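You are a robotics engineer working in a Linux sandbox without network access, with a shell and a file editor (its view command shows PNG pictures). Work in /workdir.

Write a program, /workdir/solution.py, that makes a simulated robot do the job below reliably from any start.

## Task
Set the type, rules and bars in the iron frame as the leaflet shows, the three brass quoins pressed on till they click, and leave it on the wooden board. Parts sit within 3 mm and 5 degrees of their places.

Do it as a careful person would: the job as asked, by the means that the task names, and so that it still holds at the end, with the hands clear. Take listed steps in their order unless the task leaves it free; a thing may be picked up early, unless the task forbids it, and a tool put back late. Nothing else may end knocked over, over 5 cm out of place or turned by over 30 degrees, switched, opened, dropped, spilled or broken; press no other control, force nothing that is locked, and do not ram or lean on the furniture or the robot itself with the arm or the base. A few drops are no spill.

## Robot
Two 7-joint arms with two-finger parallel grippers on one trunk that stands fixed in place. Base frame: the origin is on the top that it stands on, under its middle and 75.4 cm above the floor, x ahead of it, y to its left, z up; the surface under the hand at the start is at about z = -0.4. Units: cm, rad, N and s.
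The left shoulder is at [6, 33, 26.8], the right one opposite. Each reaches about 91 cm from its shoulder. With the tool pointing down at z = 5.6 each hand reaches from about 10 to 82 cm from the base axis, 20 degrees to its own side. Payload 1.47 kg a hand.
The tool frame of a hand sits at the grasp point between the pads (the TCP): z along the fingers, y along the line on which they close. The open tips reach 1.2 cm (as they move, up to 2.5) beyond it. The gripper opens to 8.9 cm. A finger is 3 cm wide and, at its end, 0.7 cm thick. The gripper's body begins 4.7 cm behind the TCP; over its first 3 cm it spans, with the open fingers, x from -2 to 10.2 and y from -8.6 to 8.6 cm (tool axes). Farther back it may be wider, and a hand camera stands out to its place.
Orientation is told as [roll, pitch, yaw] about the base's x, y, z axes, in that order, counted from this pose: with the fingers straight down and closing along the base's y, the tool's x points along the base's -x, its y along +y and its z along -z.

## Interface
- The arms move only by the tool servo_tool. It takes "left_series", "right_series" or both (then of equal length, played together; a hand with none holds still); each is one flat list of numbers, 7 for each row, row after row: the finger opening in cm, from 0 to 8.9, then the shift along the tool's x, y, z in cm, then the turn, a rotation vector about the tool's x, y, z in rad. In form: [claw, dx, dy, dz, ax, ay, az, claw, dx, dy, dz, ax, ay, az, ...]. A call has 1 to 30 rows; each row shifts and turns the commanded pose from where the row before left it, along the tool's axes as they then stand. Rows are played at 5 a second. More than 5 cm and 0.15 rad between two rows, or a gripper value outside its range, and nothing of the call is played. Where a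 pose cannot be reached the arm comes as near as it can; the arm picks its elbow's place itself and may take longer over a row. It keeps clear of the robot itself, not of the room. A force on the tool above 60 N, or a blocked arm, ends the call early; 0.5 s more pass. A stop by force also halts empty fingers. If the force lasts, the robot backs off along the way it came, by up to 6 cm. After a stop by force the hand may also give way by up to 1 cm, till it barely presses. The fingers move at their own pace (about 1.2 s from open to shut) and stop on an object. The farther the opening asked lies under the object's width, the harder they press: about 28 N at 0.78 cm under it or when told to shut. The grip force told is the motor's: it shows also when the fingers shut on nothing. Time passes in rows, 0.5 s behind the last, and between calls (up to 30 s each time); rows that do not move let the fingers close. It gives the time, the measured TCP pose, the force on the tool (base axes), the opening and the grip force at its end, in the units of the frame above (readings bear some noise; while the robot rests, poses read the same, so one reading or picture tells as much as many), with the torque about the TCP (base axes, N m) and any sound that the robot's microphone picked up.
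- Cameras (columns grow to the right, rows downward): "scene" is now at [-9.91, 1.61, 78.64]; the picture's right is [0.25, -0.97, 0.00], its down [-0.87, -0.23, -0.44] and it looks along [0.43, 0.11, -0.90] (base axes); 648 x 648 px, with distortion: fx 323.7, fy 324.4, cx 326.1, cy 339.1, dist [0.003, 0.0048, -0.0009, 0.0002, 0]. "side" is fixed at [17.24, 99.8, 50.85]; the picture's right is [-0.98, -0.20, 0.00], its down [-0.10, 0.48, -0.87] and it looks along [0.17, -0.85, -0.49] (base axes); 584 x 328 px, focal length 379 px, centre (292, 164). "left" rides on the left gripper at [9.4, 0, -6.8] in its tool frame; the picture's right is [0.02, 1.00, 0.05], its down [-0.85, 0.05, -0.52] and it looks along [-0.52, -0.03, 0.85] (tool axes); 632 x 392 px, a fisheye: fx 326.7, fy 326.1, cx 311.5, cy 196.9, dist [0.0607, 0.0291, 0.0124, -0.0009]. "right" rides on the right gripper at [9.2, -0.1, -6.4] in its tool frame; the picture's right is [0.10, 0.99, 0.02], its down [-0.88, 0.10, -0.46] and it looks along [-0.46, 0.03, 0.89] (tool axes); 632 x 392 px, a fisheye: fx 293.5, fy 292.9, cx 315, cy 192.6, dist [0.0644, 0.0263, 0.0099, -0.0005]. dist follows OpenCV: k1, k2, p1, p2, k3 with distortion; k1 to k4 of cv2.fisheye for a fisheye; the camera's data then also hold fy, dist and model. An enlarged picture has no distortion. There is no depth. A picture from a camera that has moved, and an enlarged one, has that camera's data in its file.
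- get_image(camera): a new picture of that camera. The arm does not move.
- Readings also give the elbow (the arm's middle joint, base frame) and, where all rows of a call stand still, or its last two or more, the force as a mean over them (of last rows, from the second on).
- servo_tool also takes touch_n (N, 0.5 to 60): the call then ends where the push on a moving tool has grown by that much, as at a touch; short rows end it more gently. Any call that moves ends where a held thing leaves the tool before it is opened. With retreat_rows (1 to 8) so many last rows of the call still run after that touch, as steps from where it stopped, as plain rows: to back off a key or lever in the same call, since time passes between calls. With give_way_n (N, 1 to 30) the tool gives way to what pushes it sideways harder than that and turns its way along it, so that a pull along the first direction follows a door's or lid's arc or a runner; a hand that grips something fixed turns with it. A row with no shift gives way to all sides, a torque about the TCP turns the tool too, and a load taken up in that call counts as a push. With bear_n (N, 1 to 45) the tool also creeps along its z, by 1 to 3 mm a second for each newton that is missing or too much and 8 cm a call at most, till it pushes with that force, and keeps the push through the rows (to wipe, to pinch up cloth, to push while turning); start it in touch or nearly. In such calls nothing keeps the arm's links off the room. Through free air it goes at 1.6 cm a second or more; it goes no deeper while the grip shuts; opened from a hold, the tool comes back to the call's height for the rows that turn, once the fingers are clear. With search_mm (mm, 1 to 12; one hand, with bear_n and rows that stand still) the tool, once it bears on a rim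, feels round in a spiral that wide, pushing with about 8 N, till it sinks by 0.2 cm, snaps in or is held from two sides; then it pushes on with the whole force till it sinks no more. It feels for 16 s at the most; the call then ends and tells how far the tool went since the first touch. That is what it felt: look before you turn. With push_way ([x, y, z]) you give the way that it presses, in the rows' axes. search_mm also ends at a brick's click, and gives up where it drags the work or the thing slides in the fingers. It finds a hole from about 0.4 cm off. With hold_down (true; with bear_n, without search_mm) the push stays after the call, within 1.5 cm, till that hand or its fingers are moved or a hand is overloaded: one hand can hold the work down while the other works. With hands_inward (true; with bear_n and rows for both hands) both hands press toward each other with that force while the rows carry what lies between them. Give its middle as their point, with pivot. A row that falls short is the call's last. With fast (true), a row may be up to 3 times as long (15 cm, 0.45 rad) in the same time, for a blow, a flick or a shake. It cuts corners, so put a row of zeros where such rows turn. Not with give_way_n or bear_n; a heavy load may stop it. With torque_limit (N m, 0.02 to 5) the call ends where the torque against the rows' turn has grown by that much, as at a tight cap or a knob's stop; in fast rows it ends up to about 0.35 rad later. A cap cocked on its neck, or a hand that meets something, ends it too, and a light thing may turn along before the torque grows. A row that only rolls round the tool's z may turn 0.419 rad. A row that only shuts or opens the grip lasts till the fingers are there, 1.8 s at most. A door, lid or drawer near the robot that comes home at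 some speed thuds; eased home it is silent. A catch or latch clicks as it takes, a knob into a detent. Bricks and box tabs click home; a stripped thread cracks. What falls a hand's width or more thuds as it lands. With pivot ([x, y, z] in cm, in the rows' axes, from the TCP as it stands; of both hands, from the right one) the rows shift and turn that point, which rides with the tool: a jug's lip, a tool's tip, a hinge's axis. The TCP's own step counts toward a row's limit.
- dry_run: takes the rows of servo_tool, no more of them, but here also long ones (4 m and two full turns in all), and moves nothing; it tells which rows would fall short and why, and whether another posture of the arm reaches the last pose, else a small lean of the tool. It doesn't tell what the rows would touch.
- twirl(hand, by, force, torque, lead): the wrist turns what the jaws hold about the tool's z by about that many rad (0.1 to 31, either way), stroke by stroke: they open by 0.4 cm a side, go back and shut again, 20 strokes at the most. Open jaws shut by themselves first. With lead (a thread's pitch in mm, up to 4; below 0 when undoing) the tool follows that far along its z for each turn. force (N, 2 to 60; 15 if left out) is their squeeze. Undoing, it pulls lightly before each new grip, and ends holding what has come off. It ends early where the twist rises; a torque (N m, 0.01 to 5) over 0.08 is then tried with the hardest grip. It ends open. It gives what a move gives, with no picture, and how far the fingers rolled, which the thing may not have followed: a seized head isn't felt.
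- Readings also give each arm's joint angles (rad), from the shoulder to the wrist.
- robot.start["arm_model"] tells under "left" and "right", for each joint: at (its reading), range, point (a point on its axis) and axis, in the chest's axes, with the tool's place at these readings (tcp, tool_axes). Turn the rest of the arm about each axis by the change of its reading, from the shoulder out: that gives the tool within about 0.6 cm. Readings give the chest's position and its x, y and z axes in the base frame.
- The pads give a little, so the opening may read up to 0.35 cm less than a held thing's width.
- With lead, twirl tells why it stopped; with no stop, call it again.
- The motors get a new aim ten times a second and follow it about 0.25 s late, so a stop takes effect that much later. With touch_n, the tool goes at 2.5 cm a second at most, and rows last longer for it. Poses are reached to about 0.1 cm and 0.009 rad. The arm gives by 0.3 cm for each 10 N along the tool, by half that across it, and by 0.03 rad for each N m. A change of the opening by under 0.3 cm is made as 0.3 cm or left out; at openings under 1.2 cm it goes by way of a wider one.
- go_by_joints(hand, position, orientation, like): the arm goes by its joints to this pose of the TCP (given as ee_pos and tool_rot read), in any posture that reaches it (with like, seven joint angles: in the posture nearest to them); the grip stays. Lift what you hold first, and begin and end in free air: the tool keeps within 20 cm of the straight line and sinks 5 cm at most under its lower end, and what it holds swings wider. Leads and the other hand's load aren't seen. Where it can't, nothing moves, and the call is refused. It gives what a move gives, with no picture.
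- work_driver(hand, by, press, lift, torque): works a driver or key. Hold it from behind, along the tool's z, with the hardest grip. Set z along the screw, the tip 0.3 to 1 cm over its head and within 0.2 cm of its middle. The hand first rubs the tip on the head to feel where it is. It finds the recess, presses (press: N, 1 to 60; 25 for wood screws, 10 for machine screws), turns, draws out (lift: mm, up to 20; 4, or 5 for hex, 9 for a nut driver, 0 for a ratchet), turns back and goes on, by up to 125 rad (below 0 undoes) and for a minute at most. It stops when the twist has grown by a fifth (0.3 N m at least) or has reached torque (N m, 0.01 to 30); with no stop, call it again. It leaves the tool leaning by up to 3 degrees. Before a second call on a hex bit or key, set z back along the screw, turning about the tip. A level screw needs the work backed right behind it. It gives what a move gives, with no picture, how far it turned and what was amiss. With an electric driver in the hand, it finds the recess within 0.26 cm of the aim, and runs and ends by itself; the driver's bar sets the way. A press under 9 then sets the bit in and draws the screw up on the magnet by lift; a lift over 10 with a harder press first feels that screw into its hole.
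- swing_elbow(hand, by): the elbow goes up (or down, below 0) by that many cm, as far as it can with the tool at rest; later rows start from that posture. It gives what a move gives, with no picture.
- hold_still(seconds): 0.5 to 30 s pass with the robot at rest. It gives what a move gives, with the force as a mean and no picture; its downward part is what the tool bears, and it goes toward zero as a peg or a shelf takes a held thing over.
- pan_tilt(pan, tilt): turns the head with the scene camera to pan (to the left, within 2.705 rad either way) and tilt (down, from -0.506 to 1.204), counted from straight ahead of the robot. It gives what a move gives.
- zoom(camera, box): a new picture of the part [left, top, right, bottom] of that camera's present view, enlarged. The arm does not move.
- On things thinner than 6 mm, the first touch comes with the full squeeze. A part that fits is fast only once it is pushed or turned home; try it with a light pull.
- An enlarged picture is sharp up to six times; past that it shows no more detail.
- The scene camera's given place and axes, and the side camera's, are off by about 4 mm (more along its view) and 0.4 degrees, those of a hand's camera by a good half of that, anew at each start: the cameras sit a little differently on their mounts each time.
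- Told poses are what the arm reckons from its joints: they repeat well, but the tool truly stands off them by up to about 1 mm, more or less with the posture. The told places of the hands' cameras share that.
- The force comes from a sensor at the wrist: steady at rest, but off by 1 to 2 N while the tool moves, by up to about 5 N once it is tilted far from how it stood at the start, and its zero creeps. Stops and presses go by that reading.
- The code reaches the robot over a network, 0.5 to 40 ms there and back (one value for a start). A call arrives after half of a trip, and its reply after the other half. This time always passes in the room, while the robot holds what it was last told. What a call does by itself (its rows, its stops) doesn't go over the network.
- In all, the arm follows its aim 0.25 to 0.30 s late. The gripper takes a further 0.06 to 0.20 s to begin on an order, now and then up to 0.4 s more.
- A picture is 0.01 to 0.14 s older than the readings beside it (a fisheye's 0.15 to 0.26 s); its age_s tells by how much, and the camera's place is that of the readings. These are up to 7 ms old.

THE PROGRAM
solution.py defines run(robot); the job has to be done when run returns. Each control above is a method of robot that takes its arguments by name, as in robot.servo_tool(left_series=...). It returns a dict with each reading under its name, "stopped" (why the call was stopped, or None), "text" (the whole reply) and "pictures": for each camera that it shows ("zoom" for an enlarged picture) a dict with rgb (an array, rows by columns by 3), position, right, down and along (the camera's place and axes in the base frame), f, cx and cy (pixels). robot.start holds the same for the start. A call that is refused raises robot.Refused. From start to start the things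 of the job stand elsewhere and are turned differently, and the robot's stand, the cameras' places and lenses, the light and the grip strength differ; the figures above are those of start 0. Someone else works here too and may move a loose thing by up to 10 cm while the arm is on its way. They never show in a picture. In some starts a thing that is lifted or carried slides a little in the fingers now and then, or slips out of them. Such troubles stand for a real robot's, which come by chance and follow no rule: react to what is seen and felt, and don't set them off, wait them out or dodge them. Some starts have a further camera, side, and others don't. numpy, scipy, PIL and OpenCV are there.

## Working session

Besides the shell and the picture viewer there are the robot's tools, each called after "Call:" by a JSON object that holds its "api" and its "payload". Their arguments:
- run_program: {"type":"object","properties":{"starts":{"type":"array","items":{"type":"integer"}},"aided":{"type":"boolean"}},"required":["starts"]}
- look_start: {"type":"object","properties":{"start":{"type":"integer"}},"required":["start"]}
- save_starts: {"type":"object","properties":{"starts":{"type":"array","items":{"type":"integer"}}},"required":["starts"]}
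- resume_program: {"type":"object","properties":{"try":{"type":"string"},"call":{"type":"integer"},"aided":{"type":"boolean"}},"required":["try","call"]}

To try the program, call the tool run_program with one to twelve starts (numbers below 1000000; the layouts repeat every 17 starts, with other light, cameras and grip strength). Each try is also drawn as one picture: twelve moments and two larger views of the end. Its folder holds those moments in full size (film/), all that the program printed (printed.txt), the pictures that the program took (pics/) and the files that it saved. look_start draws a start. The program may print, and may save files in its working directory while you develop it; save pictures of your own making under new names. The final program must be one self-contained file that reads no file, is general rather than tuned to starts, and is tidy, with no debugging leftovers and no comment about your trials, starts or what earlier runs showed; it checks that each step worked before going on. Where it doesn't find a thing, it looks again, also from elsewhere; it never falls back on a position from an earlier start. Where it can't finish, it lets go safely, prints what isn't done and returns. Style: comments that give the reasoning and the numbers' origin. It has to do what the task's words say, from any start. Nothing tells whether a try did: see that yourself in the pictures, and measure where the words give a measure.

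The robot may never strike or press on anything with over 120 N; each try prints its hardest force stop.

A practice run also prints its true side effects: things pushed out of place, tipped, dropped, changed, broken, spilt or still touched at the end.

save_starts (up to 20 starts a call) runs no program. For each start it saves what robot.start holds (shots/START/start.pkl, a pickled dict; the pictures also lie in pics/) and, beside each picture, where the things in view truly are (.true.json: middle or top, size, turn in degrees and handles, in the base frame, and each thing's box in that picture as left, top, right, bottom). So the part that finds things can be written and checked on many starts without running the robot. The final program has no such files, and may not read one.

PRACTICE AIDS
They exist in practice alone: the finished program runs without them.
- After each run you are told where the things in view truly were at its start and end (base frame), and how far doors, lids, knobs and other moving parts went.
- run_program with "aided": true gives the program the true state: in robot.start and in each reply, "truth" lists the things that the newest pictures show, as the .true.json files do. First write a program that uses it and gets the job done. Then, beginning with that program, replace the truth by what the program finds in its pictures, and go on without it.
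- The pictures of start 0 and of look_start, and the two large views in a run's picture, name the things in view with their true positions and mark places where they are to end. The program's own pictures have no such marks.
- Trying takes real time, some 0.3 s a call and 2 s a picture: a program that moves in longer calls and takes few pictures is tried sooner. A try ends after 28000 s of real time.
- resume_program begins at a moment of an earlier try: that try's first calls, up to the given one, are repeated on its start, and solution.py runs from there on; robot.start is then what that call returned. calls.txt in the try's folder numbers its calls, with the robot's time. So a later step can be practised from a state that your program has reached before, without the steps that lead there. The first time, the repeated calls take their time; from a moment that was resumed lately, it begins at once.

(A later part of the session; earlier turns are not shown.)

```bash
cd /workdir && cat src/e_bench.py
```

```text
# ---------------------------------------------------------------- what lies where

class Trouble(Exception):
    """A step did not work; the message says what was seen or felt."""


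class Hemmed(Trouble):
    """The fingers have no room beside a part."""


class Lost(Exception):
    """A thing has been looked for everywhere, in vain."""


class Part:
    """A part.  Its pose is in the base frame or, while it is held or set, the tool's or frame's."""

    def __init__(self, kind, pose):
        self.kind, self.shape, self.pose = kind, SHAPES[kind], pose

    def box(self, grow=0.0):
        return self.shape.box(self.pose, grow)

    def face_up(self):
        return self.pose[2, 2] > abs(self.pose[2, :2]).max()


def leaflet():
    """The parts at their places in the frame, in the order of the leaflet's steps 2 to 10."""
    places, down = [], 0.0

    def put(kind, right, down, yaw=0.0):
        places.append(Part(kind, flat_pose(CORNER[0] + right, CORNER[1] - down, BED, yaw)))

    for line in ("rule", "star,N,E,P,O,star", "rule", "O,I,D,U,T,S", "rule"):
        right = 0.0
        for kind in line.split(","):
            width, depth, _ = SHAPES[kind].size
            put(kind, right + width / 2, down + depth / 2)
            right += width
        down += depth
    half = SHAPES["long bar"].size[1] / 2
    put("long bar", right / 2, down + half)
    put("short bar", right + half, down / 2, PI / 2)
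    return places + [Part("quoin", flat_pose(x, y, BED)) for x, y in PINS]


PLACES = leaflet()


class Bench:
    """Keeps track of the frame, the loose parts and the parts that are set."""

    def __init__(self, robot):
        self.robot = robot
        self.arms = [Arm(robot, name) for name in SHOULDERS]
        self.frame, self.board, self.fixtures = None, None, []
        self.level = 0.5        # the board's top, good to 1 cm until it has been felt
        self.head_error = np.zeros(3)
        self.loose, self.set = [], {}       # the latter by their places
        self.subject = None     # the part that was last worked on, where it was last known

    # -- solids

    def walls(self):
        x, y, top = np.array(FRAME_SIZE) * (0.5, 0.5, 1)
        return [Box(self.frame, (s * x, s * y, 0), (s * a, s * b, top))
                for a, b in ((-x, y - WALL), (x - WALL, -y)) for s in (-1, 1)]

    def pins(self):
        return [Box(self.frame, (a - PIN_RADIUS, b - PIN_RADIUS, 0),
                    (a + PIN_RADIUS, b + PIN_RADIUS, BED + PIN_HIGH)) for a, b in PINS]

    def ground(self):
        """The frame's floor, the board and the table."""
        return [Box(self.frame, (*CORNER, 0), (*-CORNER, BED)),
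                Box(self.board, (*-BOARD_HALF, -BOARD_THICK), (*BOARD_HALF, 0)),
                Box(self.board, (-99, -99, -9), (99, 99, -BOARD_THICK))]

    def contents(self, frame, grow=0.0):
        return [part.shape.box(frame @ part.pose, grow) for part in self.set.values()]

    def solids(self, near, within, but=None, grow=0.0):
        """The pieces of the frame and the parts, except `but`, that lie around a point."""
        parts = [*self.loose, *self.set.values()]
        boxes = [part.box(grow) for part in self.loose] + self.contents(self.frame, grow)
        boxes = [box for box, part in zip(boxes, parts) if part is not but]
        return [box for box in boxes + self.walls() + self.pins() if box.distance(near) < within]

    def in_the_way(self, part, pose):
        """What may hide some of a part at that pose from a camera."""
        box = part.shape.box(pose)
        return [other for other in self.solids(box.middle, 12, part, -0.12) if other.gap(box) < 3]

    def in_frame(self, point):
        return (abs(apply(inverse(self.frame), point)[:2]) < abs(CORNER)).all()

    def floors(self, point):
        """The heights over the board at which a thing there may stand."""
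        if self.in_frame(point):
            return np.array([BED])
        well_on = (abs(apply(inverse(self.board), point)[:2]) < BOARD_HALF - 2).all()
        return np.array([0] if well_on else [0, -BOARD_THICK])

    def lies_flat(self, part):
        box = part.box()
        return (box.upper_face()[1][2] > 0.9999
                and abs(self.level + self.floors(box.middle) - box.foot).min() < 0.3)

    def make_way(self, arm):
        for other in self.arms:
            if other is not arm:
                other.park()

    def nearest_arm(self, point):
        arm = min(self.arms, key=lambda arm: np.linalg.norm(point[:2] - arm.shoulder))
        self.make_way(arm)
        return arm

    # -- searching; each view comes with the spots in it to search, and how far around them

    def head_views(self):
        for arm in self.arms:
            arm.park(0.15)      # turned farther out, a shoulder would hide the board from the head
        self.robot.pan_tilt(pan=0.0, tilt=1.15)
        head, views = View(self.robot.get_image(camera="scene")["pictures"]["scene"]), []
        for middle in (0, 38, -38):
            # Enlarged to 56 cm a side, a picture has about ten pixels to the cm.
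            corners = head.project(np.array([(x, middle + y, 2) for x in (-3, 53) for y in (-27, 27)]))
            box = np.clip([corners.min(0), corners.max(0)], 0, head.log.shape[1::-1])
            picture = self.robot.zoom(camera="scene", box=box.ravel().tolist())["pictures"]["zoom"]
            view = View(picture)
            view.eye += self.head_error
            views.append((view, [(x, middle + y) for x in (12, 38) for y in (-11, 11)], 13))
        return views

    def hand_views(self):
        """The arms' bases hide what lies behind them, so the hands look back from outside."""
        for bearing in (0.45, -0.35, 1.2, -1.1):
            for arm in self.arms:
                out = turn(Z * arm.side * bearing) @ X
                self.make_way(arm)
                arm.travel(make_pose((*(arm.shoulder + 27 * out[:2]), 26),
                                     tool_axes(arm.side * bearing + PI)), 20)
                rows, columns = arm.lens["rgb"].shape[:2]
                view = arm.look([0.2 * columns, 0.0, 0.8 * columns, 0.6 * rows])
                yield view, [arm.shoulder + (far * out + aside * np.cross(Z, out))[:2]
                             for far in (13, 30) for aside in (-9, 9)], 11

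    def find_frame(self, views):
        shape = SHAPES["frame"]
        for view, spots, reach in itertools.chain(views, self.hand_views()):
            starts = [pose @ flat_pose(0, 0, 0, yaw) for spot in spots for yaw in (0, PI)
                      for pose, _ in guesses([view], shape, (*spot, self.level), reach, {}, most=2)]
            pose, score = best(relocate(view, shape, pose, 1, self.contents(pose, 0.1))
                               for pose in starts)
            if score > 0.3:
                pose, score = find_height(view, shape, pose, self.contents(pose, 0.1))
            if score > 0.55:
                return pose
        raise Trouble("the iron frame is nowhere to be seen")

    def missing(self):
        return Counter(p.kind for p in PLACES) - Counter(p.kind for p in [*self.loose, *self.set])

    def has_room(self, part):
        """Whether a part could stand there; what shows behind the board is print on the leaflet."""
        box = part.box()
        x, y, _ = apply(inverse(self.board), box.middle)
        taken = [other.box() for other in self.loose] + [SHAPES["frame"].box(self.frame)]
        return (y < 16 or abs(x) > 27) and least_gap([box], taken) > -0.45

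    def discover(self, view, spots, reach):
        """What in a view may be a missing part that stands upright, with a rank for each."""
        for spot in spots:
            plans = {}
            for kind in self.missing():
                shape = SHAPES[kind]
                for pose, _ in guesses([view], shape, (*spot, self.level), reach, plans, most=6):
                    part = Part(kind, pose)
                    if self.has_room(part):
                        part.pose, score = fit(view, shape, pose, self.in_the_way(part, pose))
                        # A bar fits on a rule, the short bar on the long: the richer shape goes first.
                        if score > SURE:
                            yield score + 0.12 * bool(shape.ink) + 0.02 * shape.size[0], part, view

    def survey(self, views):
        """Find the missing parts that stand round the frame, first in these views from the head."""
        known, found = self.loose, []
        for batch in itertools.chain([views], zip(self.hand_views())):
            self.loose = list(known)
            found += [find for search in batch for find in self.discover(*search)]
            for _, part, view in sorted(found, key=lambda find: -find[0]):
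                if self.has_room(part):
                    if part.kind in TYPE:
                        part = Part(*read_letter(view, part.pose, self.in_the_way(part, part.pose)))
                    if part.kind in self.missing():
                        self.loose.append(part)
            if not self.missing():
                break

    # -- looking closely

    def follow_frame(self, arm, view):
        """Measure the frame anew in a hand's view.

        Where only one of its ends shows, it also fits a wall's thickness off,
        so a jump has to fit far better than staying.
        """
        shape, pose = SHAPES["frame"], shifted(self.frame, Z * (arm.level - self.frame[2, 3]))
        blocks = [part.box(0.1) for part in self.loose if part.box().gap(shape.box(pose)) < 3]
        blocks += self.contents(pose, 0.1)
        near, far = (relocate(view, shape, pose, reach, blocks) for reach in (0.4, 2))
        pose, score = far if far[1] > near[1] + 0.2 else near
        if score < 0.3:
            raise Trouble("the frame is not where it was")
        self.frame = pose

    def measure(self, arm, view, part, reach=1.3):
        """Measure a loose part anew in a hand's view; False if it is not there."""
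        blocks, box = self.in_the_way(part, part.pose), part.box()
        fixed = [other for other in self.contents(self.frame) + self.walls() if other.gap(box) < 3]
        rises = arm.level + self.floors(box.middle) - box.foot if self.lies_flat(part) else [0]
        pose, score = best(relocate(view, part.shape, shifted(part.pose, Z * rise), reach, blocks,
                                    possible=lambda p: least_gap([part.shape.box(p)], fixed) > -0.3)
                           for rise in rises)
        if score > LIKELY:
            part.pose = pose
        return score > LIKELY

    def inspect(self, arm, part):
        """Look at a loose part and what lies round it."""
        view = arm.look()
        if not self.measure(arm, view, part):
            raise Trouble(f"the {part.kind} is not where it was")
        if part.kind in TYPE and part.face_up() and self.lies_flat(part):
            blocks = self.in_the_way(part, part.pose)
            kind, part.pose = read_letter(view, part.pose, blocks)
            if kind != part.kind:
                if likeness(view, kind, part.pose, blocks) > 0.7:
                    # Its namesake must then be misread too, and is to be looked for again.
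                    self.loose = [p for p in self.loose if p.kind != kind] + [Part(kind, part.pose)]
                raise Trouble(f"what was taken for the {part.kind} looks like the {kind}")
        for other in self.loose:
            if (other is not part and other.box().gap(part.box()) < 3.5
                    and in_sight(view, other.shape, other.pose) > 0.7):
                self.measure(arm, view, other)

    def look_around(self, spot):
        """Views of a spot from three sides."""
        arm, views = self.nearest_arm(spot), []
        stand = make_pose(arm.turning_spot(np.r_[spot[:2], HIGH]))
        for winding in sorted((PI - 2, PI, PI + 2), reverse=bool(arm.polar(arm.aim)[2] > PI)):
            arm.travel(make_pose(stand[:3, 3], tool_axes(arm.polar(stand)[0] + winding)), HIGH, WIDE)
            views.append(arm.look())
        return arm, views

    def look_for(self, kind, spot):
        """Search round a spot for a part, however it lies; gives it, the views, and a score."""
        shape, (arm, views) = SHAPES[kind], self.look_around(spot)
        for other in self.loose:
            view = max(views, key=lambda view: in_sight(view, other.shape, other.pose))
            if other.box().distance(spot) < 10 and in_sight(view, other.shape, other.pose) > 0.7:
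                self.measure(arm, view, other)
        walls, others = self.walls(), [part.box() for part in self.loose] + self.contents(self.frame)

        def doubt(box):
            # It cannot be in the floor or a wall, but it may have knocked a part aside.
            core = Box(make_pose(box.middle), [-0.2] * 3, [0.2] * 3)
            return (max(0, arm.level + self.floors(box.middle).min() - 0.4 - box.foot)
                    + max(0, -0.25 - least_gap([box], walls))
                    + 0.2 * max(0, -0.2 - least_gap([box], others))
                    + (least_gap([core], others + self.fixtures) < 0))

        levels = arm.level + np.r_[-BOARD_THICK, np.linspace(0, BED + TYPE_HIGH, 6)]
        solids = self.solids(spot, 25, grow=-0.12)
        pose, score = find_fallen(views, kind, spot, 12, levels, solids, doubt)
        for level in arm.level + self.floors(shape.box(pose).middle):
            distance, angle = mismatch(levelled(shape, pose, level), pose)
            if distance < 0.35 and angle < 0.13:
                pose = levelled(shape, pose, level)
        return (Part(kind, pose), views), score

    def likely_spots(self, kind, last):
        """Where a part was last, then where it is seen standing, then all over the board."""
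        yield last
        known = len(self.loose)
        self.survey(self.head_views())
        for part in self.loose[known:]:
            if part.kind == kind:
                self.loose.remove(part)
                yield part.pose[:3, 3]
        spots = apply(self.board, list(itertools.product(range(-40, 41, 20), (-26, -8, 9), [0])))
        yield from sorted(spots[spots[:, 0] > 0], key=lambda spot: np.linalg.norm(spot - last))

    def search(self, kind, last):
        """Find a part again.  The longer nothing better turns up, the less sure a find need be."""
        finds = []
        for spot in self.likely_spots(kind, last):
            finds.append(self.look_for(kind, spot))
            (part, views), score = best(finds)
            if score > max(0.5, SURE + 0.04 * (2 - len(finds))):
                self.loose.append(part)
                self.subject = part
                return self.check_set(views, part.box())
        raise Lost(f"the {kind} is nowhere to be seen")

    def check_set(self, views, fallen):
        """Set parts near a fallen one count as loose again if it has knocked them out of place."""
        for place, part in list(self.set.items()):
            was = self.frame @ part.pose
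            blocks = self.in_the_way(part, was)
            clear = [view for view in views if in_sight(view, part.shape, was, blocks) > 0.5]
            if clear and part.shape.box(was).gap(fallen) < 4 and part.kind != "quoin":
                pose, score = best(relocate(view, part.shape, was, 2, blocks) for view in clear)
                stays = max(fit(view, part.shape, was, blocks)[1] for view in clear)
                if score < LIKELY or (score > stays + 0.1 and mismatch(pose, was)[0] > 0.4):
                    del self.set[place]
                    self.loose.append(Part(part.kind, pose))

    # -- getting ready

    def calibrate_arm(self, arm):
        """Feel the frame's floor, then look at the frame from four sides to true the camera."""
        shape = SHAPES["frame"]

        def look_from(quarter, height, aside):
            axes = tool_axes(yaw_of(self.frame) + PI / 2 + arm.side * quarter * PI / 2)
            arm.travel(make_pose(self.frame[:3, 3] + axes @ (2.5, aside, -height), axes), 10, WIDE)
            return arm.look()

        self.make_way(arm)
        views = [look_from(0.4, 17, 0)]
        pose, score = find_height(views[0], shape, self.frame)
        if score < LIKELY:
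            raise Trouble("the frame is not where it was seen")
        self.frame = pose
        floor = make_pose(apply(pose, (0, 0, BED + tip_reach(2))), arm.aim[:3, :3])
        arm.move(shifted(floor, Z * 3), claw=2, step=2.5)
        if arm.move(shifted(floor, Z), shifted(floor, -1.5 * Z), step=(0.45, 0.12), touch_n=3):
            raise Trouble("the frame's floor was not felt")
        level = arm.pose[2, 3] - tip_reach(2) - BED
        arm.move(shifted(floor, Z * 5))
        if abs(level - pose[2, 3]) > 1.3:
            raise Trouble("the frame's floor is not at the height at which it was seen")
        self.level = arm.level = self.frame[2, 3] = level
        views += [look_from(*stand) for stand in ((1, 12, 4), (2, 9, -4), (2, 16, 5), (3, 12, 3))]
        if min(in_sight(view, shape, self.frame) for view in views) < 0.2:
            raise Trouble("the hand cannot look at the frame from all sides")
        result, score = best(calibrate(views, self.frame, shift)
                             for shift in itertools.product(np.linspace(-0.5, 0.5, 5), repeat=3))
        if score < 0.5:
            raise Trouble("the views of the frame do not agree")
        arm.camera_error, self.frame = result

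    def get_ready(self):
        views = self.head_views()
        self.frame = seen = self.find_frame(views)
        # The frame is laid out 2 cm short of the middle of the 82 x 30 cm board, and the leaflet
        # leans back behind that.  The other fixtures are the head's pole and its foot.
        self.board = self.frame @ flat_pose(0, 2, 0)
        self.fixtures = [
            Box(self.board @ make_pose((0, 16.5, 0), turn(-X * 0.25)), (-27, 0, -2), (27, 9, 32)),
            Box(np.eye(4), (-9, -3, 7), (7, 3, 30)), Box(np.eye(4), (-7, -5.5, -2), (5.5, 5.5, 9))]
        for arm in self.arms:
            arm.fixtures = self.fixtures
            for tries_left in (2, 1, 0):
                try:
                    self.calibrate_arm(arm)
                    break
                except Trouble:
                    if not tries_left:
                        raise
                    views = self.head_views()
                    self.frame = seen = self.find_frame(views)
        self.board[2, 3] = self.level
        # The head's camera may be a centimetre off; the frame, as the hands saw it, tells how.
        self.head_error = np.clip((self.frame - seen)[:3, 3], -2, 2)
        for view, _, _ in views:
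            view.eye += self.head_error
        self.survey(views)
```

```bash
cd /workdir && cat src/f_job.py
```

```text
# ---------------------------------------------------------------- handling a part

SQUEEZE = 0.8       # so far under a part's width the jaws press with their full 28 N
RELEASE = 0.36      # just over the least change of the opening that the jaws make
TOUCH = 3.5         # clear of the force reading's 2 N of error, a third of what shifts the frame
CLEAR = 4.0         # over the board; the tallest part stands 3.6 cm high in the frame

Grasp = namedtuple("Grasp", "arm pose width opening goal")


def holds(part):
    """Ways to take a part by its upper side: what speaks against each, the tool's pose, the width."""
    box = part.box()
    upward, up, high = box.upper_face()
    play = box.half[0] - FINGER_HALF if box.half[0] > 3 else 1.0 if part.face_up() else 1.5
    sides = [(box.axes[:, k] * sign, 2 * box.half[k], play)
             for k in range(3) for sign in (-1, 1) if k != upward and box.half[k] < 3]
    # Heights of the tips over the part's underside, with their drawbacks.  The higher ones keep
    # the ribs above the neighbours, or the tips above the frame's wall.
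    heights, off_middle = {0.55: 0, 1.25: 1.5, 1.6: 5}, 0.5
    if not part.face_up():
        heights = {max(0.2, high - 0.7): 3, max(0.2, high - 1.3): 0} if part.shape.period else {0.5: 0}
    elif part.shape.stuff == "hardwood":
        heights, off_middle = {1.05: 0}, -2     # high up and by an end, for the way it is laid
    elif part.kind == "quoin":
        radius, shoulder = QUOIN_PROFILE[3]
        sides = [(box.axes @ turn(Z * k * PI / 6) @ X, 2 * radius, 0) for k in range(12)]
        heights = {shoulder + 0.25: 0}
    for (closing, width, play), tips, lean in itertools.product(
            sides, heights, (0, 0.25, -0.25, 0.5, -0.5, 0.8)):
        lengthwise = np.cross(up, closing)
        axes = np.c_[lengthwise, closing, -up] @ turn(Y * lean)
        pad = box.middle + up * (tips - high / 2 + FINGER_HALF * abs(np.sin(lean)) + 0.6 * np.cos(lean))
        for along in np.unique(np.linspace(-play, play, 5 if play < 2 else 9)):
            position = pad + lengthwise * along - axes[:, 2] * (tip_reach(width) - 0.6)
            drawback = heights[tips] + 3 * abs(lean) + off_middle * abs(along)
            yield drawback, make_pose(position, axes), width


def receptions(part, width):
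    """Ways for the other hand to take over a held part, a quarter turn nearer to its top.

    Gives what speaks against each, and the grasp, with its pose in the part's axes.
    """
    def outline(pose, closed):
        return finger_boxes(pose, closed + 1.2, closed) + palm_boxes(pose, closed + 1.2)

    giver = outline(np.eye(4), width)
    by_its_foot = part.pose[2, 2] > 0.7
    for lie in [turn(way * PI / 2) for way in (Y, -Y)] if by_its_foot else [np.eye(3)]:
        goal = make_pose(axes=lie)
        for drawback, pose, across in holds(Part(part.kind, goal)):
            grasp = Grasp(None, inverse(goal) @ pose, across, across + 1.2, goal)
            taker = part.pose @ grasp.pose
            room = least_gap(outline(taker, across), giver) if abs(taker[2, 2]) < 0.5 else 0
            if room > 0.3:
                yield drawback + 5 * max(0, 0.9 - room), grasp


class Handler(Bench):
    """Takes parts up and puts them down."""

    def __init__(self, robot):
        super().__init__(robot)
        self.held = None        # the grasp and the part, with its pose in the tool's axes
        self.tried = []         # answers on reach, kept for like poses

    def reaches(self, arm, pose):
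        for other, earlier, answer in self.tried:
            distance, angle = mismatch(earlier, pose)
            if other is arm and distance < 1.2 and angle < 0.1:
                return answer
        self.make_way(arm)
        self.tried.append((arm, pose, arm.reaches(pose)))
        return self.tried[-1][2]

    def choose_grasp(self, part, goals, to_pass):
        """The best grasp to bring the part to one of the goals, or `to_pass` it to the other hand."""
        box = part.box()
        solids = self.solids(box.middle, 20, part) + self.fixtures
        solids += [floor for floor in self.ground()
                   if floor.top > box.foot + 0.3 or not self.lies_flat(part)]
        options = []
        for drawback, pose, width in holds(part):
            room = least_gap(finger_boxes(pose, width), solids, sideways=True)
            opening = width + min(room, 1.2)    # half of the room on either face of a finger
            if room < 0.3 or least_gap(palm_boxes(pose, opening), solids) < 0.5:
                continue
            for arm, goal in itertools.product(self.arms, goals):
                end = goal @ inverse(part.pose) @ pose
                cost = drawback + 3 * max(0, 0.9 - room) + arm.effort(pose, end)
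                options.append((cost, end, Grasp(arm, pose, width, opening, goal)))
        for _, end, grasp in sorted(options, key=lambda option: option[0]):
            held = Part(part.kind, inverse(grasp.pose) @ part.pose)
            if ((not to_pass or any(receptions(held, grasp.width)))
                    and self.reaches(grasp.arm, grasp.pose) and self.reaches(grasp.arm, end)):
                return grasp
        raise Hemmed(f"no hand can get at the {part.kind}")

    def take(self, part, goals, to_pass=False):
        """Look at the part on the way down, till it stays where it is expected, and grip it."""
        self.subject, self.tried, height = part, [], 6.0
        grasp = self.choose_grasp(part, goals, to_pass)
        for _ in range(6):
            arm, last = grasp.arm, grasp
            self.make_way(arm)
            over = shifted(grasp.pose, Z * height)
            if not arm.travel(over, over[2, 3], grasp.opening):
                raise Trouble(f"the hand did not get over the {part.kind}")
            self.inspect(arm, part)
            grasp = self.choose_grasp(part, goals, to_pass)
            distance, angle = mismatch(last.pose, grasp.pose)
            same = grasp.arm is arm and distance < 2.2 and angle < 0.3
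            if same and height < 6:
                break
            height = 3.0 if same else 6.0
        else:
            raise Trouble(f"the looks at the {part.kind} do not agree")
        self.close_on(part, grasp)
        self.loose.remove(part)
        return grasp

    def close_on(self, part, grasp):
        arm, closing = grasp.arm, grasp.pose[:3, 1]
        start = shifted(grasp.pose, 2.6 * unit(Z - closing * closing[2]))
        if not arm.move(start, grasp.pose, claw=grasp.opening, step=0.5, touch_n=TOUCH):
            raise Trouble(f"the fingers met something on the way down to the {part.kind}")
        arm.grip(grasp.width - SQUEEZE)
        if not arm.holds(grasp.width):
            arm.grip(grasp.opening)
            raise Trouble(f"the fingers did not close on the {part.kind}")
        # The pads centre and square the part; along them it stays where it was.
        hold = inverse(grasp.pose) @ part.pose
        hold[::2, 3] = (inverse(arm.pose) @ part.pose)[::2, 3]
        self.held = grasp, Part(part.kind, hold)

    def carry(self, goal):
        """Bring the held part over the goal, and look there how it sits in the fingers."""
        (arm, _, width, _, _), part = self.held
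        over = goal @ inverse(part.pose)
        over[2, 3] = max(pose[2, 3] - part.shape.box(pose @ part.pose).foot
                         for pose in (arm.aim, over)) + self.level + CLEAR
        if not arm.travel(over, over[2, 3], step=2.5) or not arm.holds(width):
            raise Trouble(f"the {part.kind} did not come along")
        view = arm.look()
        self.check_hold(view, arm.pose, part)
        return view

    @staticmethod
    def check_hold(view, tool, part):
        """Between flat pads a part can only slide along them and turn about the closing line."""
        fingers, view.blocks = view.blocks, []      # the camera looks in between the pads
        flat = np.r_[np.c_[tool[:3, :2].T, np.zeros((2, 3))], [[0, 0, 0, *tool[:3, 2]]]]
        sliding = np.r_[flat, [[*tool[:3, 2], 0, 0, 0], [0, 0, 0, *tool[:3, 1]]]]
        # Depth and tilt show poorly, so they count only where they explain much more.
        pose, score = fit(view, part.shape, tool @ part.pose, (), flat)
        fits, middle = [(pose, score + 0.1)], part.box().middle
        for x, z, tilt in itertools.product((-.6, -.3, 0, .3, .6), (0, .4, .8), (-.3, -.15, 0, .15, .3)):
            start = make_pose(middle + (x, 0, z), turn(Y * tilt)) @ shifted(part.pose, -middle)
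            fits.append(fit(view, part.shape, tool @ start, (), sliding))
        log("    INHAND", round(score, 2), round(best(fits[1:])[1], 2))
        pose, score = best(fits)
        _rel((pose, score), view, part.shape, tool @ part.pose, 0)
        seen = inverse(tool) @ pose
        slide = (part.shape.box(seen).middle - middle) * (1, 0, 1)
        tilt = Rotation.from_matrix(seen[:3, :3] @ part.pose[:3, :3].T).as_rotvec() * Y
        if score > LIKELY and (np.linalg.norm(slide) > 0.25 or abs(tilt[1]) > 0.05):
            log("    SLID", part.kind, slide.round(2), np.degrees(tilt[1]).round(1))
            part.pose = make_pose(middle + slide, turn(tilt)) @ shifted(part.pose, -middle)
        view.blocks = fingers + [part.shape.box(tool @ part.pose, 0.2)]

    def lower(self, down):
        """Let the held part down till it bears; gives how far the tool then is above `down`."""
        (arm, _, width, _, _), part = self.held
        arm.move(shifted(down, Z * 3), step=1.5)
        arm.move(shifted(down, Z * 0.4), shifted(down, -Z * 0.5), step=(0.5, 0.15), touch_n=TOUCH)
        if not arm.holds(width):
            raise Trouble(f"the {part.kind} left the fingers")
        return arm.pose[2, 3] - down[2, 3]

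    def release(self, floor, by=RELEASE):
        """Leave the held part on that floor and draw the fingers out."""
        (arm, _, width, _, _), part = self.held
        part.pose = levelled(part.shape, arm.pose @ part.pose, arm.level + floor)
        self.subject, self.held = part, None
        self.loose.append(part)
        arm.grip(width + by)
        arm.move(shifted(arm.aim, Z * 3.5), step=1.0)
        return part

    # -- putting things right

    def put_aside(self):
        """Lay the held part at a free place on the board, on the face turned away from the hand."""
        (arm, _, width, _, goal), part = self.held
        solids, options = self.solids(self.frame[:3, 3], 99) + self.fixtures, []
        solids.append(SHAPES["frame"].box(self.frame))
        for x, y, eighth in itertools.product(range(-36, 37, 2), range(-11, 12, 2), range(8)):
            pose = resting(part.shape, turn(Z * eighth * PI / 4) @ goal[:3, :3],
                           *apply(self.board, (x, y, 0)))
            box, tool = part.shape.box(pose), pose @ inverse(part.pose)
            if ((abs(apply(inverse(self.board), box.corners()))[:, :2] < BOARD_HALF - 2).all()
                    and min(other.polar(tool)[1] for other in self.arms) > 20):
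                options.append((0.3 * arm.effort(tool) - min(least_gap([box], solids), 3.5), tool))
        for _, tool in sorted(options, key=lambda option: option[0])[:200]:
            if least_gap(palm_boxes(tool, width + 1.2), solids) > 0.5 and self.reaches(arm, tool):
                self.carry(tool @ part.pose)
                if self.lower(tool) < 0.8:
                    return self.release(0, 1.2)
                break
        raise Trouble(f"the {part.kind} cannot be laid aside")

    def hand_over(self):
        """Pass the held part to the other hand; the two meet at a right angle, both slanting down."""
        (giver, _, width, _, _), part = self.held
        taker = next(arm for arm in self.arms if arm is not giver)
        _, grasp = min(receptions(part, width), key=lambda option: option[0], default=(0, None))
        if not grasp:
            return
        theirs = (part.pose @ grasp.pose)[:3, 2]
        axes = Rotation.align_vectors([-Z, -giver.side * Y], [unit(Z + theirs), unit(Z - theirs)])[0]
        axes, back = axes.as_matrix(), make_pose(-10 * Z)

        def room(meeting):
            boxes = palm_boxes(meeting, WIDE) + palm_boxes(meeting @ part.pose @ grasp.pose, WIDE)
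            return min(5, least_gap([*boxes, part.shape.box(meeting @ part.pose)], self.fixtures))

        spots = itertools.product((30, 27, 24, 21), (0, -5, 5), [self.level + 10])
        meeting = max((make_pose(spot - axes @ part.box().middle, axes) for spot in spots), key=room)
        if not (giver.travel(meeting @ back, HIGH, step=2.5)
                and taker.travel(meeting @ part.pose @ grasp.pose @ back, HIGH, grasp.opening)
                and giver.move(meeting, step=1.5, rest=2)):
            raise Trouble(f"the hands did not meet with the {part.kind}")
        self.check_hold(giver.look(), giver.pose, part)
        pose = giver.pose @ part.pose @ grasp.pose
        taker.move(pose @ make_pose(-6 * Z), pose, step=0.5, touch_n=TOUCH)
        if mismatch(taker.pose, pose)[0] < 0.4:
            taker.grip(grasp.width - SQUEEZE)
        if taker.holds(grasp.width):
            self.held = grasp._replace(arm=taker), Part(part.kind, inverse(grasp.pose))
            giver.grip(width + 1.2)
        else:
            taker.grip(grasp.opening)
        for arm in sorted(self.arms, key=lambda arm: arm is self.held[0].arm):
            arm.move(arm.aim @ back, step=1.2)

    def move_aside(self, part, turning=False):
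        """Move a part to a free place; `turning` it, if it can be, a quarter turn towards face up."""
        goals = [levelled(part.shape, part.pose, part.box().foot)]
        try:
            self.take(part, goals, turning)
        except Hemmed:
            if not turning:
                raise
            return self.move_aside(part)
        if turning:
            self.hand_over()
            self.make_way(self.held[0].arm)
        return self.put_aside()

    def drag_clear(self, part):
        """Draw a part away from what hems it in, with the shut fingertips on its top."""
        box = part.box()
        arm, solids = self.nearest_arm(box.middle), self.solids(box.middle, 16, part) + self.fixtures

        def merit(shift):
            rooms = [least_gap([part.shape.box(shifted(part.pose, shift * share))], solids, True)
                     for share in np.linspace(0, 1, 7)]
            return min(rooms[-1], 2) + 9 * (min(rooms) - rooms[0]) + 0.01 * shift[0]

        shift = max((turn(Z * (yaw_of(self.frame) + k * PI / 8)) @ X * far
                     for k in range(16) for far in (1, 2, 3)), key=merit)
        spot = np.r_[box.middle[:2], box.top + tip_reach(0)] + 0.3 * unit(shift)
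        top = min((make_pose(spot, tool_axes(yaw_of(self.frame) + k * PI / 4)) for k in range(8)),
                  key=lambda pose: arm.effort(pose) - 9 * min(0.3, least_gap(
                      finger_boxes(pose, 0) + palm_boxes(pose, 0), solids)))
        if not arm.travel(shifted(top, Z * 2), top[2, 3] + 4, 0):
            raise Trouble(f"no hand reaches the {part.kind}")
        arm.grip(0)
        if not arm.move(shifted(top, Z * (box.middle[2] - box.top)), step=0.15, touch_n=TOUCH):
            arm.move(rest=5, bear_n=4)
            arm.move(shifted(arm.aim, shift), step=0.2, bear_n=4)
        arm.rise(5)
        self.loose.remove(part)
        self.search(part.kind, box.middle)

    def make_room(self, part):
        for other in sorted(self.loose, key=lambda other: other.box().gap(part.box())):
            if other is not part and other.box().gap(part.box()) < 2.5:
                try:
                    return self.move_aside(other)
                except Hemmed:
                    continue
        self.subject = part
        return self.drag_clear(part)

    def lift_clear(self):
        """Lift the hands off the work and open the empty ones; note where a part has left them."""
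        for arm in self.arms:
            holding = self.held and self.held[0].arm is arm
            arm.grip(arm.claw if holding else arm.opening + RELEASE)
            if holding and not arm.holds(self.held[0].width):
                self.subject, self.held, holding = self.held[1], None, False
                self.subject.pose = arm.pose @ self.subject.pose
            arm.rise(max(0, self.level + 10 - arm.aim[2, 3]))
            if not holding:
                arm.grip(WIDE)

    def recover(self):
        """After a step has gone wrong, see anew where the frame and the part concerned are."""
        for arm in self.arms:
            arm.mishaps.append(arm.aim)
        self.lift_clear()
        seen = self.find_frame(self.head_views())
        seen[2, 3] = self.frame[2, 3]
        distance, angle = mismatch(seen, self.frame)
        if distance > 1 or angle > 0.05:    # more than the head's camera errs
            self.frame = seen
        if self.held and self.held[0].arm.holds(self.held[0].width):
            return self.put_aside()
        self.lift_clear()
        self.loose = [part for part in self.loose if part is not self.subject]
        if self.subject and self.subject.kind in self.missing():
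            self.search(self.subject.kind, self.subject.box().middle)

    def let_go(self):
        """Put down what is still held, at a free place or else right below, and stand off."""
        self.lift_clear()
        try:
            if self.held:
                self.put_aside()
        except Trouble:
            arm = self.held[0].arm
            arm.move(shifted(arm.aim, Z * (self.level - arm.aim[2, 3])), step=0.3, touch_n=TOUCH)
            self.release(0, 1.2)
        for arm in self.arms:
            arm.park()
```

```bash
cd /workdir && cat src/g_job.py src/z_dev.py stress.py bs.sh
```

```text
# ---------------------------------------------------------------- the job

HOMEWARD = (-X, Y)      # the ways to the red corner, in the frame's axes
OVERHANG = 1.75         # of a rule past the line: room for the fingers, yet short of the pin
RIM = FRAME_SIZE[2] - BED


class Job(Handler):
    """Sets the parts one after the other."""

    # -- bringing a part into the frame

    def bring(self, home):
        """Carry the held part over its place.

        Gives the tool's pose there, and the two ways home: along the closing line and across it.
        """
        grasp, part = self.held
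        self.follow_frame(grasp.arm, self.carry(self.frame @ shifted(home, (0.8, -0.8, 0))))
        tool = self.frame @ home @ inverse(part.pose)
        return tool, *sorted((self.frame[:3, :3] @ way for way in HOMEWARD),
                             key=lambda way: -abs(way @ tool[:3, 1]))

    def set_down(self, home):
        """Stand the held type or rule as near its place as leaves the fingers room."""
        (arm, _, width, _, _), part = self.held

        def merit(pose):
            boxes = [part.shape.box(pose @ part.pose), *finger_boxes(pose, width + RELEASE, width)]
            return min(least_gap(boxes, solids, sideways=True), spare) - 0.03 * abs(pose - tool).sum()

        asides = [OVERHANG - 0.15] if part.kind == "rule" else np.arange(0.25, 2.4, 0.1)
        for spare in (0.22, 0.45, 0.7):
            tool, closing, across = self.bring(home)
            solids = self.solids(tool[:3, 3], 14)
            down = max((shifted(tool, -back * closing - aside * across)
                        for back in np.arange(1.1, 2.6, 0.05) for aside in asides), key=merit)
            if self.lower(shifted(down, -0.15 * across)) < 0.8:
                break
        else:
            raise Trouble(f"the {part.kind} does not come down to the frame's floor")
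        if part.kind in TYPE:
            # Up to the neighbour, but for the fingers: rising, they would roll it over if they touched.
            start = shifted(arm.aim, 0.06 * Z)
            for slide in np.linspace(spare + 0.15, 0, 9):
                end = shifted(start, slide * across)
                if least_gap(finger_boxes(end, width), solids, sideways=True) > 0.28:
                    break
            arm.move(end, step=0.15, touch_n=TOUCH)
        return self.release(BED)

    def lay_bar(self, home):
        """Lay a bar down far end first, since no finger fits between it and the type.

        The near end is let go with the tips just over the type; the edge that
        already stands on the floor keeps the bar from rolling over.
        """
        (arm, _, width, _, _), part = self.held
        for spare in (0.5, 0.9):
            tool, closing, across = self.bring(home)
            ends = apply(self.frame @ home, np.outer((-0.5, 0.5), X * part.shape.size[0]))
            far, near = sorted(ends, key=lambda end: -np.linalg.norm(end - tool[:3, 3]))
            step = make_pose(far, turn(0.004 * unit(np.cross(near - far, Z)))) @ make_pose(-far)
            while min(box.foot for box in finger_boxes(tool, width)) < far[2] + TYPE_HIGH + 0.1:
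                tool = step @ tool
            down = shifted(tool, 0.05 * Z - 0.35 * closing - spare * across)
            arm.move(shifted(down, Z * 3.5), step=1.5)
            arm.move(down, step=0.3, touch_n=TOUCH)
            if not arm.holds(width):
                raise Trouble(f"the {part.kind} left the fingers")
            if arm.pose[2, 3] - down[2, 3] < 0.4:
                return self.release(BED)
        raise Trouble(f"the {part.kind} does not come down beside the type")

    # -- sliding it home

    def offsets(self, part, place):
        """How far a part in the frame still has to go along the two ways home, and its twist."""
        pose = inverse(self.frame) @ part.pose
        twist = part.shape.period and wrap(yaw_of(pose) - yaw_of(place.pose), part.shape.period)
        return np.array(HOMEWARD) @ (place.pose - pose)[:3, 3], twist

    def able(self, arm, options):
        """Of (cost, pose) options the cheapest in reach, and the arm for it: this one, if it can."""
        for arm in sorted(self.arms, key=lambda other: other is not arm):
            for _, pose in sorted(options, key=lambda option: option[0] + arm.effort(option[1])):
                if self.reaches(arm, pose):
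                    self.make_way(arm)
                    return arm, pose
        raise Trouble("no hand reaches that place in the frame")

    def stroke(self, arm, part, place):
        """The arm, start, way, run-up and length of the next push, with the inside of one finger.

        The hand is tipped so that the other finger passes over the type, and only
        the edge of the tip bears on the part, low enough not to topple it.
        """
        gaps, twist = self.offsets(part, place)
        # A twisted part is squared against the neighbour along its longer side.
        long_side = abs(place.pose[:2, :2]) @ part.shape.size[:2]
        which = np.argmax(gaps + abs(twist) * long_side[::-1] / 2)
        way, box = self.frame[:3, :3] @ HOMEWARD[which], part.box()
        aside, lead = np.cross(way, Z), 0.3 + FINGER_HALF * abs(twist)
        behind = np.r_[box.middle[:2], box.foot] - way * (long_side[which] / 2 + lead)
        solids, options = self.solids(box.middle, 12, part), {-1: [], 1: []}
        play = 2.0 if long_side[1 - which] > 5 else 1.2
        for side, (high, tip), shift in itertools.product(
                (-1, 1), ((0.45, 0.31), (0.9, 0.26), (1.25, 0.2), (1.85, 0.15)),
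                np.arange(-play, play + 0.1, 0.2)):
            if high > part.shape.size[2]:
                continue
            axes = turn(aside * tip) @ tool_axes(np.arctan2(-side * way[0], side * way[1]))
            edge = behind + Z * high + aside * shift
            start = make_pose(edge - axes @ (0, -side * WIDE / 2, tip_reach(WIDE)), axes)
            room = min(least_gap(finger_boxes(shifted(start, way * gone), WIDE), solids, True)
                       for gone in (0, max(0, lead + gaps[which] - 0.3)))
            options[side].append((0.2 * (high ** 2 + abs(shift)) - 5 * min(room, 0.25), start))
        options = [min(sided, key=lambda option: option[0]) for sided in options.values()]
        return *self.able(arm, options), way, lead, gaps[which]

    def push(self, arm, part, place):
        arm, start, way, lead, gap = self.stroke(arm, part, place)
        if arm.travel(shifted(start, Z * 2.4), start[2, 3] + 3.5, WIDE):
            arm.move(start, step=0.5, touch_n=TOUCH)
        if mismatch(arm.pose, start)[0] > 0.35:
            raise Trouble(f"the finger did not get behind the {part.kind}")
        if arm.reply["stopped"]:
            arm.rise(0.1)       # it is deep enough, but must not scrape along what it has met
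            start = arm.aim
        end = shifted(start, way * (lead + gap + 0.12))
        arm.move(shifted(end, -0.4 * way), end, step=(0.35, 0.15), touch_n=TOUCH)
        part.pose = shifted(part.pose, way * min(gap, (arm.pose - start)[:3, 3] @ way - lead))
        back = shifted(arm.aim, -0.3 * way)
        arm.move(back, shifted(back, Z * 3.5), step=1.5, rest=2)
        return arm

    def end_grip(self, arm, rule):
        """The arm and its pose for holding the last 1.3 cm of a rule, with the tips over the rim."""
        outward = rule.pose[:3, 0] * np.sign(rule.pose[:3, 0] @ self.frame[:3, 0])
        spot = (rule.pose[:3, 3] + outward * (rule.shape.size[0] / 2 + FINGER_HALF - 1.3)
                + Z * (RIM + 0.13 + tip_reach(1)))
        return self.able(arm, [(0, make_pose(spot, tool_axes(yaw_of(rule.pose) + yaw)))
                               for yaw in (0, PI)])

    def draw_up(self, arm, rule, place):
        """A rule topples if it is pushed far sideways, so it is drawn up to the line by its end."""
        (along, across), twist = self.offsets(rule, place)
        (arm, tool), width = self.end_grip(arm, rule), rule.shape.size[1]
        arm.travel(shifted(tool, Z * 1.5), tool[2, 3] + 2.5, width + 1)
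        arm.grip(width + 1)
        arm.move(tool, step=0.3, touch_n=TOUCH)
        arm.grip(width - SQUEEZE / 2)
        if not arm.holds(width):
            raise Trouble("the fingers did not close on the rule's end")
        out = make_pose(tool[:3, 3] + self.frame[:3, 0] * (OVERHANG - along) + Z * 0.1,
                        turn(-Z * twist) @ tool[:3, :3])
        rule.pose = self.frame @ shifted(place.pose, X * OVERHANG)
        way = self.frame[:3, 1]
        end = shifted(out, way * ((rule.pose - out)[:3, 3] @ way + 0.05))
        arm.move(out, shifted(end, -0.3 * way), end, step=(0.3, 0.3, 0.12), touch_n=TOUCH)
        arm.grip(width + 0.6)
        arm.move(shifted(arm.aim, Z * 2.5), step=1.0)
        return arm

    def slide_home(self, arm, part, place):
        """Push the part towards the red corner till it is seen to be in its place."""
        self.subject = part
        for pushes in range(7):
            gaps, _ = self.offsets(part, place)
            if not pushes or part.kind == "rule":
                far = part.kind == "rule" and gaps[1] > 0.55
                arm, over = self.end_grip(arm, part) if far else self.stroke(arm, part, place)[:2]
                arm.travel(shifted(over, Z * 3.5), over[2, 3] + 3.5, WIDE)
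            view = arm.look()
            self.follow_frame(arm, view)
            if not (self.measure(arm, view, part, 0.4) or self.measure(arm, view, part, 2)):
                raise Trouble(f"the {part.kind} is not where it was put")
            gaps, twist = self.offsets(part, place)
            log("    GAPS", part.kind, gaps.round(2), np.degrees(twist).round(1))
            # Two thirds of the 3 mm and half of the 5 degrees allowed; the rest is for the camera.
            # What has been pushed against its neighbours again and again may use all of it.
            slack = 0.2 if pushes < 5 else 0.32
            if abs(gaps).max() < slack and abs(twist) < slack / 5 and (pushes or part.shape.ink):
                self.loose.remove(part)
                self.set[place] = Part(part.kind, inverse(self.frame) @ part.pose)
                return
            if part.kind == "rule" and gaps[1] > 0.55:
                arm = self.draw_up(arm, part, place)
            else:
                arm = self.push(arm, part, place)
        raise Trouble(f"the {part.kind} does not go home")

    # -- locking up

    def put_on_pin(self, home):
        """The hole takes the pin from 1.5 mm off, so tries 2 mm apart leave no gap."""
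        (arm, _, width, _, _), part = self.held
        self.follow_frame(arm, self.carry(self.frame @ home))
        seat = self.frame @ home @ inverse(part.pose)
        tries = [0.2 * np.array([i + j / 2, j * 0.87, 0]) for i in range(-2, 3) for j in range(-2, 3)]
        arm.move(shifted(seat, Z * 3), step=1.5)
        for offset in sorted(tries, key=np.linalg.norm)[:19]:
            arm.move(shifted(seat, offset + Z * 1.9), step=1.0)
            arm.move(shifted(seat, offset - Z * 0.2), step=0.2, touch_n=TOUCH)
            log("    QUOIN", offset.round(2), round(arm.pose[2, 3] - seat[2, 3], 2))
            if not arm.holds(width):
                raise Trouble("the quoin left the fingers")
            if arm.pose[2, 3] - seat[2, 3] < 0.55:
                return self.release(BED, 0.6)
            arm.rise(0.6)
        raise Trouble("the quoin does not find its pin")

    def press_home(self, arm, part, place, clicks):
        """The pads cannot pass on enough force, so the shut fingertips press on the knob."""
        self.subject = part
        knob = apply(self.frame @ place.pose, Z * (place.shape.size[2] + tip_reach(0)))
        knob = make_pose(knob, tool_axes(heading_of(arm.aim)))
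        arm.travel(shifted(knob, Z * 1.2), knob[2, 3] + 1.2, 0)
        arm.grip(0)
        for most in (44, 50):       # a push fit takes up to 42 N
            if arm.clicks == clicks:
                if arm.move(shifted(knob, -Z * 0.4), step=0.15, touch_n=TOUCH):
                    raise Trouble("the quoin is not on its pin")
                log("    PRESS", round(arm.pose[2, 3] - knob[2, 3], 2))
                arm.press(most)
                arm.move(shifted(knob, Z * 1.2), step=0.6)
        arm.rise(2)
        if arm.clicks == clicks:
            raise Trouble("the quoin does not click")
        self.loose.remove(part)
        self.set[place] = place

    # -- the steps

    def fetch(self, parts, place):
        """Take whichever of the parts the fingers can get at."""
        goals = [self.frame @ place.pose @ flat_pose(0, 0, 0, yaw)
                 for yaw in np.arange(0, 6, place.shape.period or PI / 3)]
        for part in parts[:-1]:
            try:
                return self.take(part, goals)
            except Hemmed:
                continue
        return self.take(parts[-1], goals)

    def nearly_home(self, part, place):
        gaps, twist = self.offsets(part, place)
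        near = abs(gaps).max() < 0.4 if part.kind == "quoin" else abs(gaps - 1).max() < 1.5
        return near and abs(twist) < 0.3 and part.face_up() and self.lies_flat(part)

    def advance(self, place, anew):
        """Do the next thing towards filling the place; `anew` takes up even a part that is near it."""
        parts = sorted((part for part in self.loose if part.kind == place.kind),
                       key=lambda part: mismatch(part.pose, self.frame)[0])
        if not parts:
            return self.search(place.kind, self.frame[:3, 3])
        inside = Box(self.frame, (*CORNER, 0), (*-CORNER, 9))
        strays = [part for part in self.loose if part.box().gap(inside) < 0]
        part = min(parts, key=lambda part: (not self.nearly_home(part, place), part not in strays))
        for other in strays:
            if other is not part:
                return self.move_aside(other)
        if not part.face_up():
            return self.move_aside(part, turning=True)
        if self.nearly_home(part, place) and not anew:
            arm = self.nearest_arm(part.pose[:3, 3])
            clicks = arm.clicks
        else:
            grasp = self.fetch(strays or [part for part in parts if part.face_up()], place)
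            arm, clicks = grasp.arm, grasp.arm.clicks
            put = {"wood": self.set_down, "hardwood": self.lay_bar, "brass": self.put_on_pin}
            part = put[place.shape.stuff](inverse(self.frame) @ grasp.goal)
        if place.kind == "quoin":
            return self.press_home(arm, part, place, clicks)
        return self.slide_home(arm, part, place)

    def open_places(self):
        return [place for place in PLACES if place not in self.set]

    def work(self):
        """Fill the places in order, giving up on one after a dozen moves."""
        moves, troubles, upset = Counter(), Counter(), False
        while self.open_places() and max(moves.values(), default=0) < 12:
            place = self.open_places()[0]
            log("=====", place.kind, moves[place])
            try:
                if upset:
                    self.recover()
                    upset = False
                    continue
                if not moves[place]:
                    for arm in self.arms:
                        arm.mishaps = []
                try:
                    self.advance(place, anew=troubles[place] % 3 == 2)
                except Hemmed:
                    self.make_room(self.subject)
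            except Trouble as trouble:
                print(trouble)
                troubles[place] += 1
                upset = True
            moves[place] += place not in self.set


def run(robot):
    job = Job(robot)
    try:
        job.get_ready()
        job.work()
    except (Trouble, Lost, robot.Refused) as reason:
        print(reason)
    job.let_go()
    if job.open_places():
        print("Not set:", ", ".join(place.kind for place in job.open_places()))
    else:
        print("The forme is set and all three quoins have clicked.")



# ======== development logging (not part of the final program)
import time as _t, builtins as _b, pickle as _p, traceback as _tb
_N=[0]
def log(*a):
    with open('log.txt','a') as f: _b.print(*a,file=f)
def print(*a): log('PRINT',*a)
def P(p):
    if p is None: return None
    return '(%.2f %.2f %.2f y%.1f t%.0f)'%(*p[:3,3],np.degrees(yaw_of(p)),np.degrees(np.arccos(np.clip(p[2,2],-1,1))))
def _name(shape): return [k for k,v in SHAPES.items() if v is shape][0]
class Spy:
    def __init__(s,r): s._r=r; s.start=r.start; s.Refused=r.Refused
    def __getattr__(s,n):
        f=getattr(s._r,n)
        def g(**k):
            _N[0]+=1
            try: r=f(**k)
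            except s._r.Refused as e: log('#%d'%_N[0],n,'REFUSED',e); raise
            hs=[h for h in('left','right') if h+'_series' in k or k.get('hand')==h]
            ex=[l[:170] for l in r['text'].split('\n') if not l.startswith(('left_','right_','chest','head ','clock','left joints','right joints'))]
            o={a:b for a,b in k.items() if 'series' not in a and a!='box'}
            if hs and n!='dry_run':
                for h in hs: log('#%d'%_N[0],r['clock'],h[0].upper(),r[h+'_ee_pos'],np.degrees(r[h+'_tool_rot']).round().astype(int).tolist(),'F',r[h+'_wrist_force'],'w',r[h+'_grip_width'],r[h+'_gripper_force'],'J',np.round(r[h+'_joint angles'],1)[[0,2,6]].tolist(),o or '',ex or '','ST' if r['stopped'] else '')
            else: log('#%d'%_N[0],n,o or '',ex if n=='dry_run' else '')
            for pic in r.get('pictures',{}).values(): pic['call']=_N[0]
            return r
        return g
def _wrap(owner,name,say):
    f=owner[name] if isinstance(owner,dict) else getattr(owner,name)
    def g(*a,**k):
        t=_t.process_time(); r=f(*a,**k); m=say(r,*a,**k)
        if m: log('   ',name,m,'%.1fs'%(_t.process_time()-t))
        return r
    if isinstance(owner,dict): owner[name]=g
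    else: setattr(owner,name,g)
def _rel(r,view,shape,pose,*a,**k):
    with open('fits.pkl','ab') as f: _p.dump((view.picture.get('call'),view.eye,view.axes,_name(shape),pose,r[0],r[1],[(b.axes,b.middle,b.half) for b in [*view.blocks,*(a[1] if len(a)>1 else [])]]),f)
    if a[0]==3: return
    return '%s %s %.2f d%.2f'%(_name(shape),P(r[0]),r[1],np.linalg.norm((r[0]-pose)[:3,3]))
_wrap(globals(),'relocate',_rel)
_wrap(Bench,'calibrate_arm',lambda r,s,a:'%s %s %s'%(a.camera_error[:3].round(2),np.degrees(a.camera_error[3:]).round(2),P(s.frame)))
_wrap(Bench,'survey',lambda r,s,*a:'missing %s '%list(s.missing().elements())+' '.join(p.kind+P(p.pose) for p in s.loose))
_wrap(Handler,'choose_grasp',lambda r,s,p,*a:'%s h%.0f tilt%.0f w%.1f o%.2f %s'%(r.arm.name,np.degrees(heading_of(r.pose)),np.degrees(np.arcsin(r.pose[2,0])),r.width,r.opening,P(p.pose)))
_sp=Job.advance
def _set_part(s,*a,**k):
    st={k:v for k,v in s.__dict__.items() if k in('frame','board','level','head_error')}
    st.update(loose=[(p.kind,p.pose) for p in s.loose],set=[(p.kind,p.pose) for p in s.set.values()],arms=[{k:({a:b for a,b in v.items() if a!='pictures'} if k=='reply' else v) for k,v in m.__dict__.items() if k in('reply','aim','claw','clicks','camera_error','level','wrist_sense')} for m in s.arms])
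    with open('state.pkl','ab') as f: _p.dump((_N[0],st),f)
    return _sp(s,*a,**k)
Job.advance=_set_part
_wrap(Bench,'look_for',lambda r,s,*a:'%s %s %.2f'%(a[0],P(r[0][0].pose),r[1]))
for _n in ('hand_over','put_aside','drag_clear','make_room','move_aside','check_set'):
    def _mk(f,n):
        def g(*a,**k): log('  >>',n,[x.kind for x in a if isinstance(x,Part)]); return f(*a,**k)
        return g
    setattr(Job,_n,_mk(getattr(Job,_n),_n))
_lg=Job.let_go
def _let_go(s):
    _lg(s)
    if s.frame is not None and s.arms[1].level is not None:
        arm,views=s.look_around(s.frame[:3,3]); o=[]
        s.frame=refine(views,SHAPES['frame'],shifted(s.frame,Z*(arm.level-s.frame[2,3])),FLAT,s.contents(s.frame,.1),(.2,.15,.1))
        for place,part in s.set.items():
            if not part.shape.ink:
                w=s.frame@place.pose; p=refine(views,part.shape,s.frame@part.pose,ANY_HEIGHT,s.in_the_way(part,w)); o.append((inverse(s.frame)@p-place.pose)[:3,3].round(2).tolist())
        log('FINAL',len(s.set),o); _b.print('set',len(s.set)); arm.park()
Job.let_go=_let_go
_run=run
def run(robot):
    t=_t.time()
    try: _run(Spy(robot))
    except Exception: log(_tb.format_exc()); _b.print('CRASH',_tb.format_exc()[-400:])
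    log('real',round(_t.time()-t),'cpu',round(_t.process_time()))

# ======== forced slips (development only)
_rng=np.random.default_rng(); _carry=Handler.carry; _play=Arm.play; _arm=[None]; _count=[0]
def carry(s,goal):
    if _rng.random()<PDROP[s.held[1].kind if s.held[1].kind not in TYPE else 'type'] and _count[0]<NDROP: _arm[0]=s.held[0]
    try: return _carry(s,goal)
    finally: _arm[0]=None
def play(s,rows,**k):
    g=_arm[0]
    if g is None or g.arm is not s or len(rows)<6: return _play(s,rows,**k)
    _arm[0]=None; _count[0]+=1; n=int(_rng.integers(2,len(rows)-1)); rows=[list(r) for r in rows[:n+2]]
    for r in rows[n:]: r[0]=g.width+1
    log('PRINT FORCED DROP'); _play(s,rows+[[g.width+1]+[0]*6]*3); _play(s,[[s.claw]+[0]*6]*2); s.reply['stopped']='slip'
    return False
Handler.carry=carry; Arm.play=play
(cat src/[a-y]_*.py src/z_dev.py; echo "PDROP=$1; NDROP=$2"; cat stress.py) > solution.py && python3 -m py_compile solution.py
```

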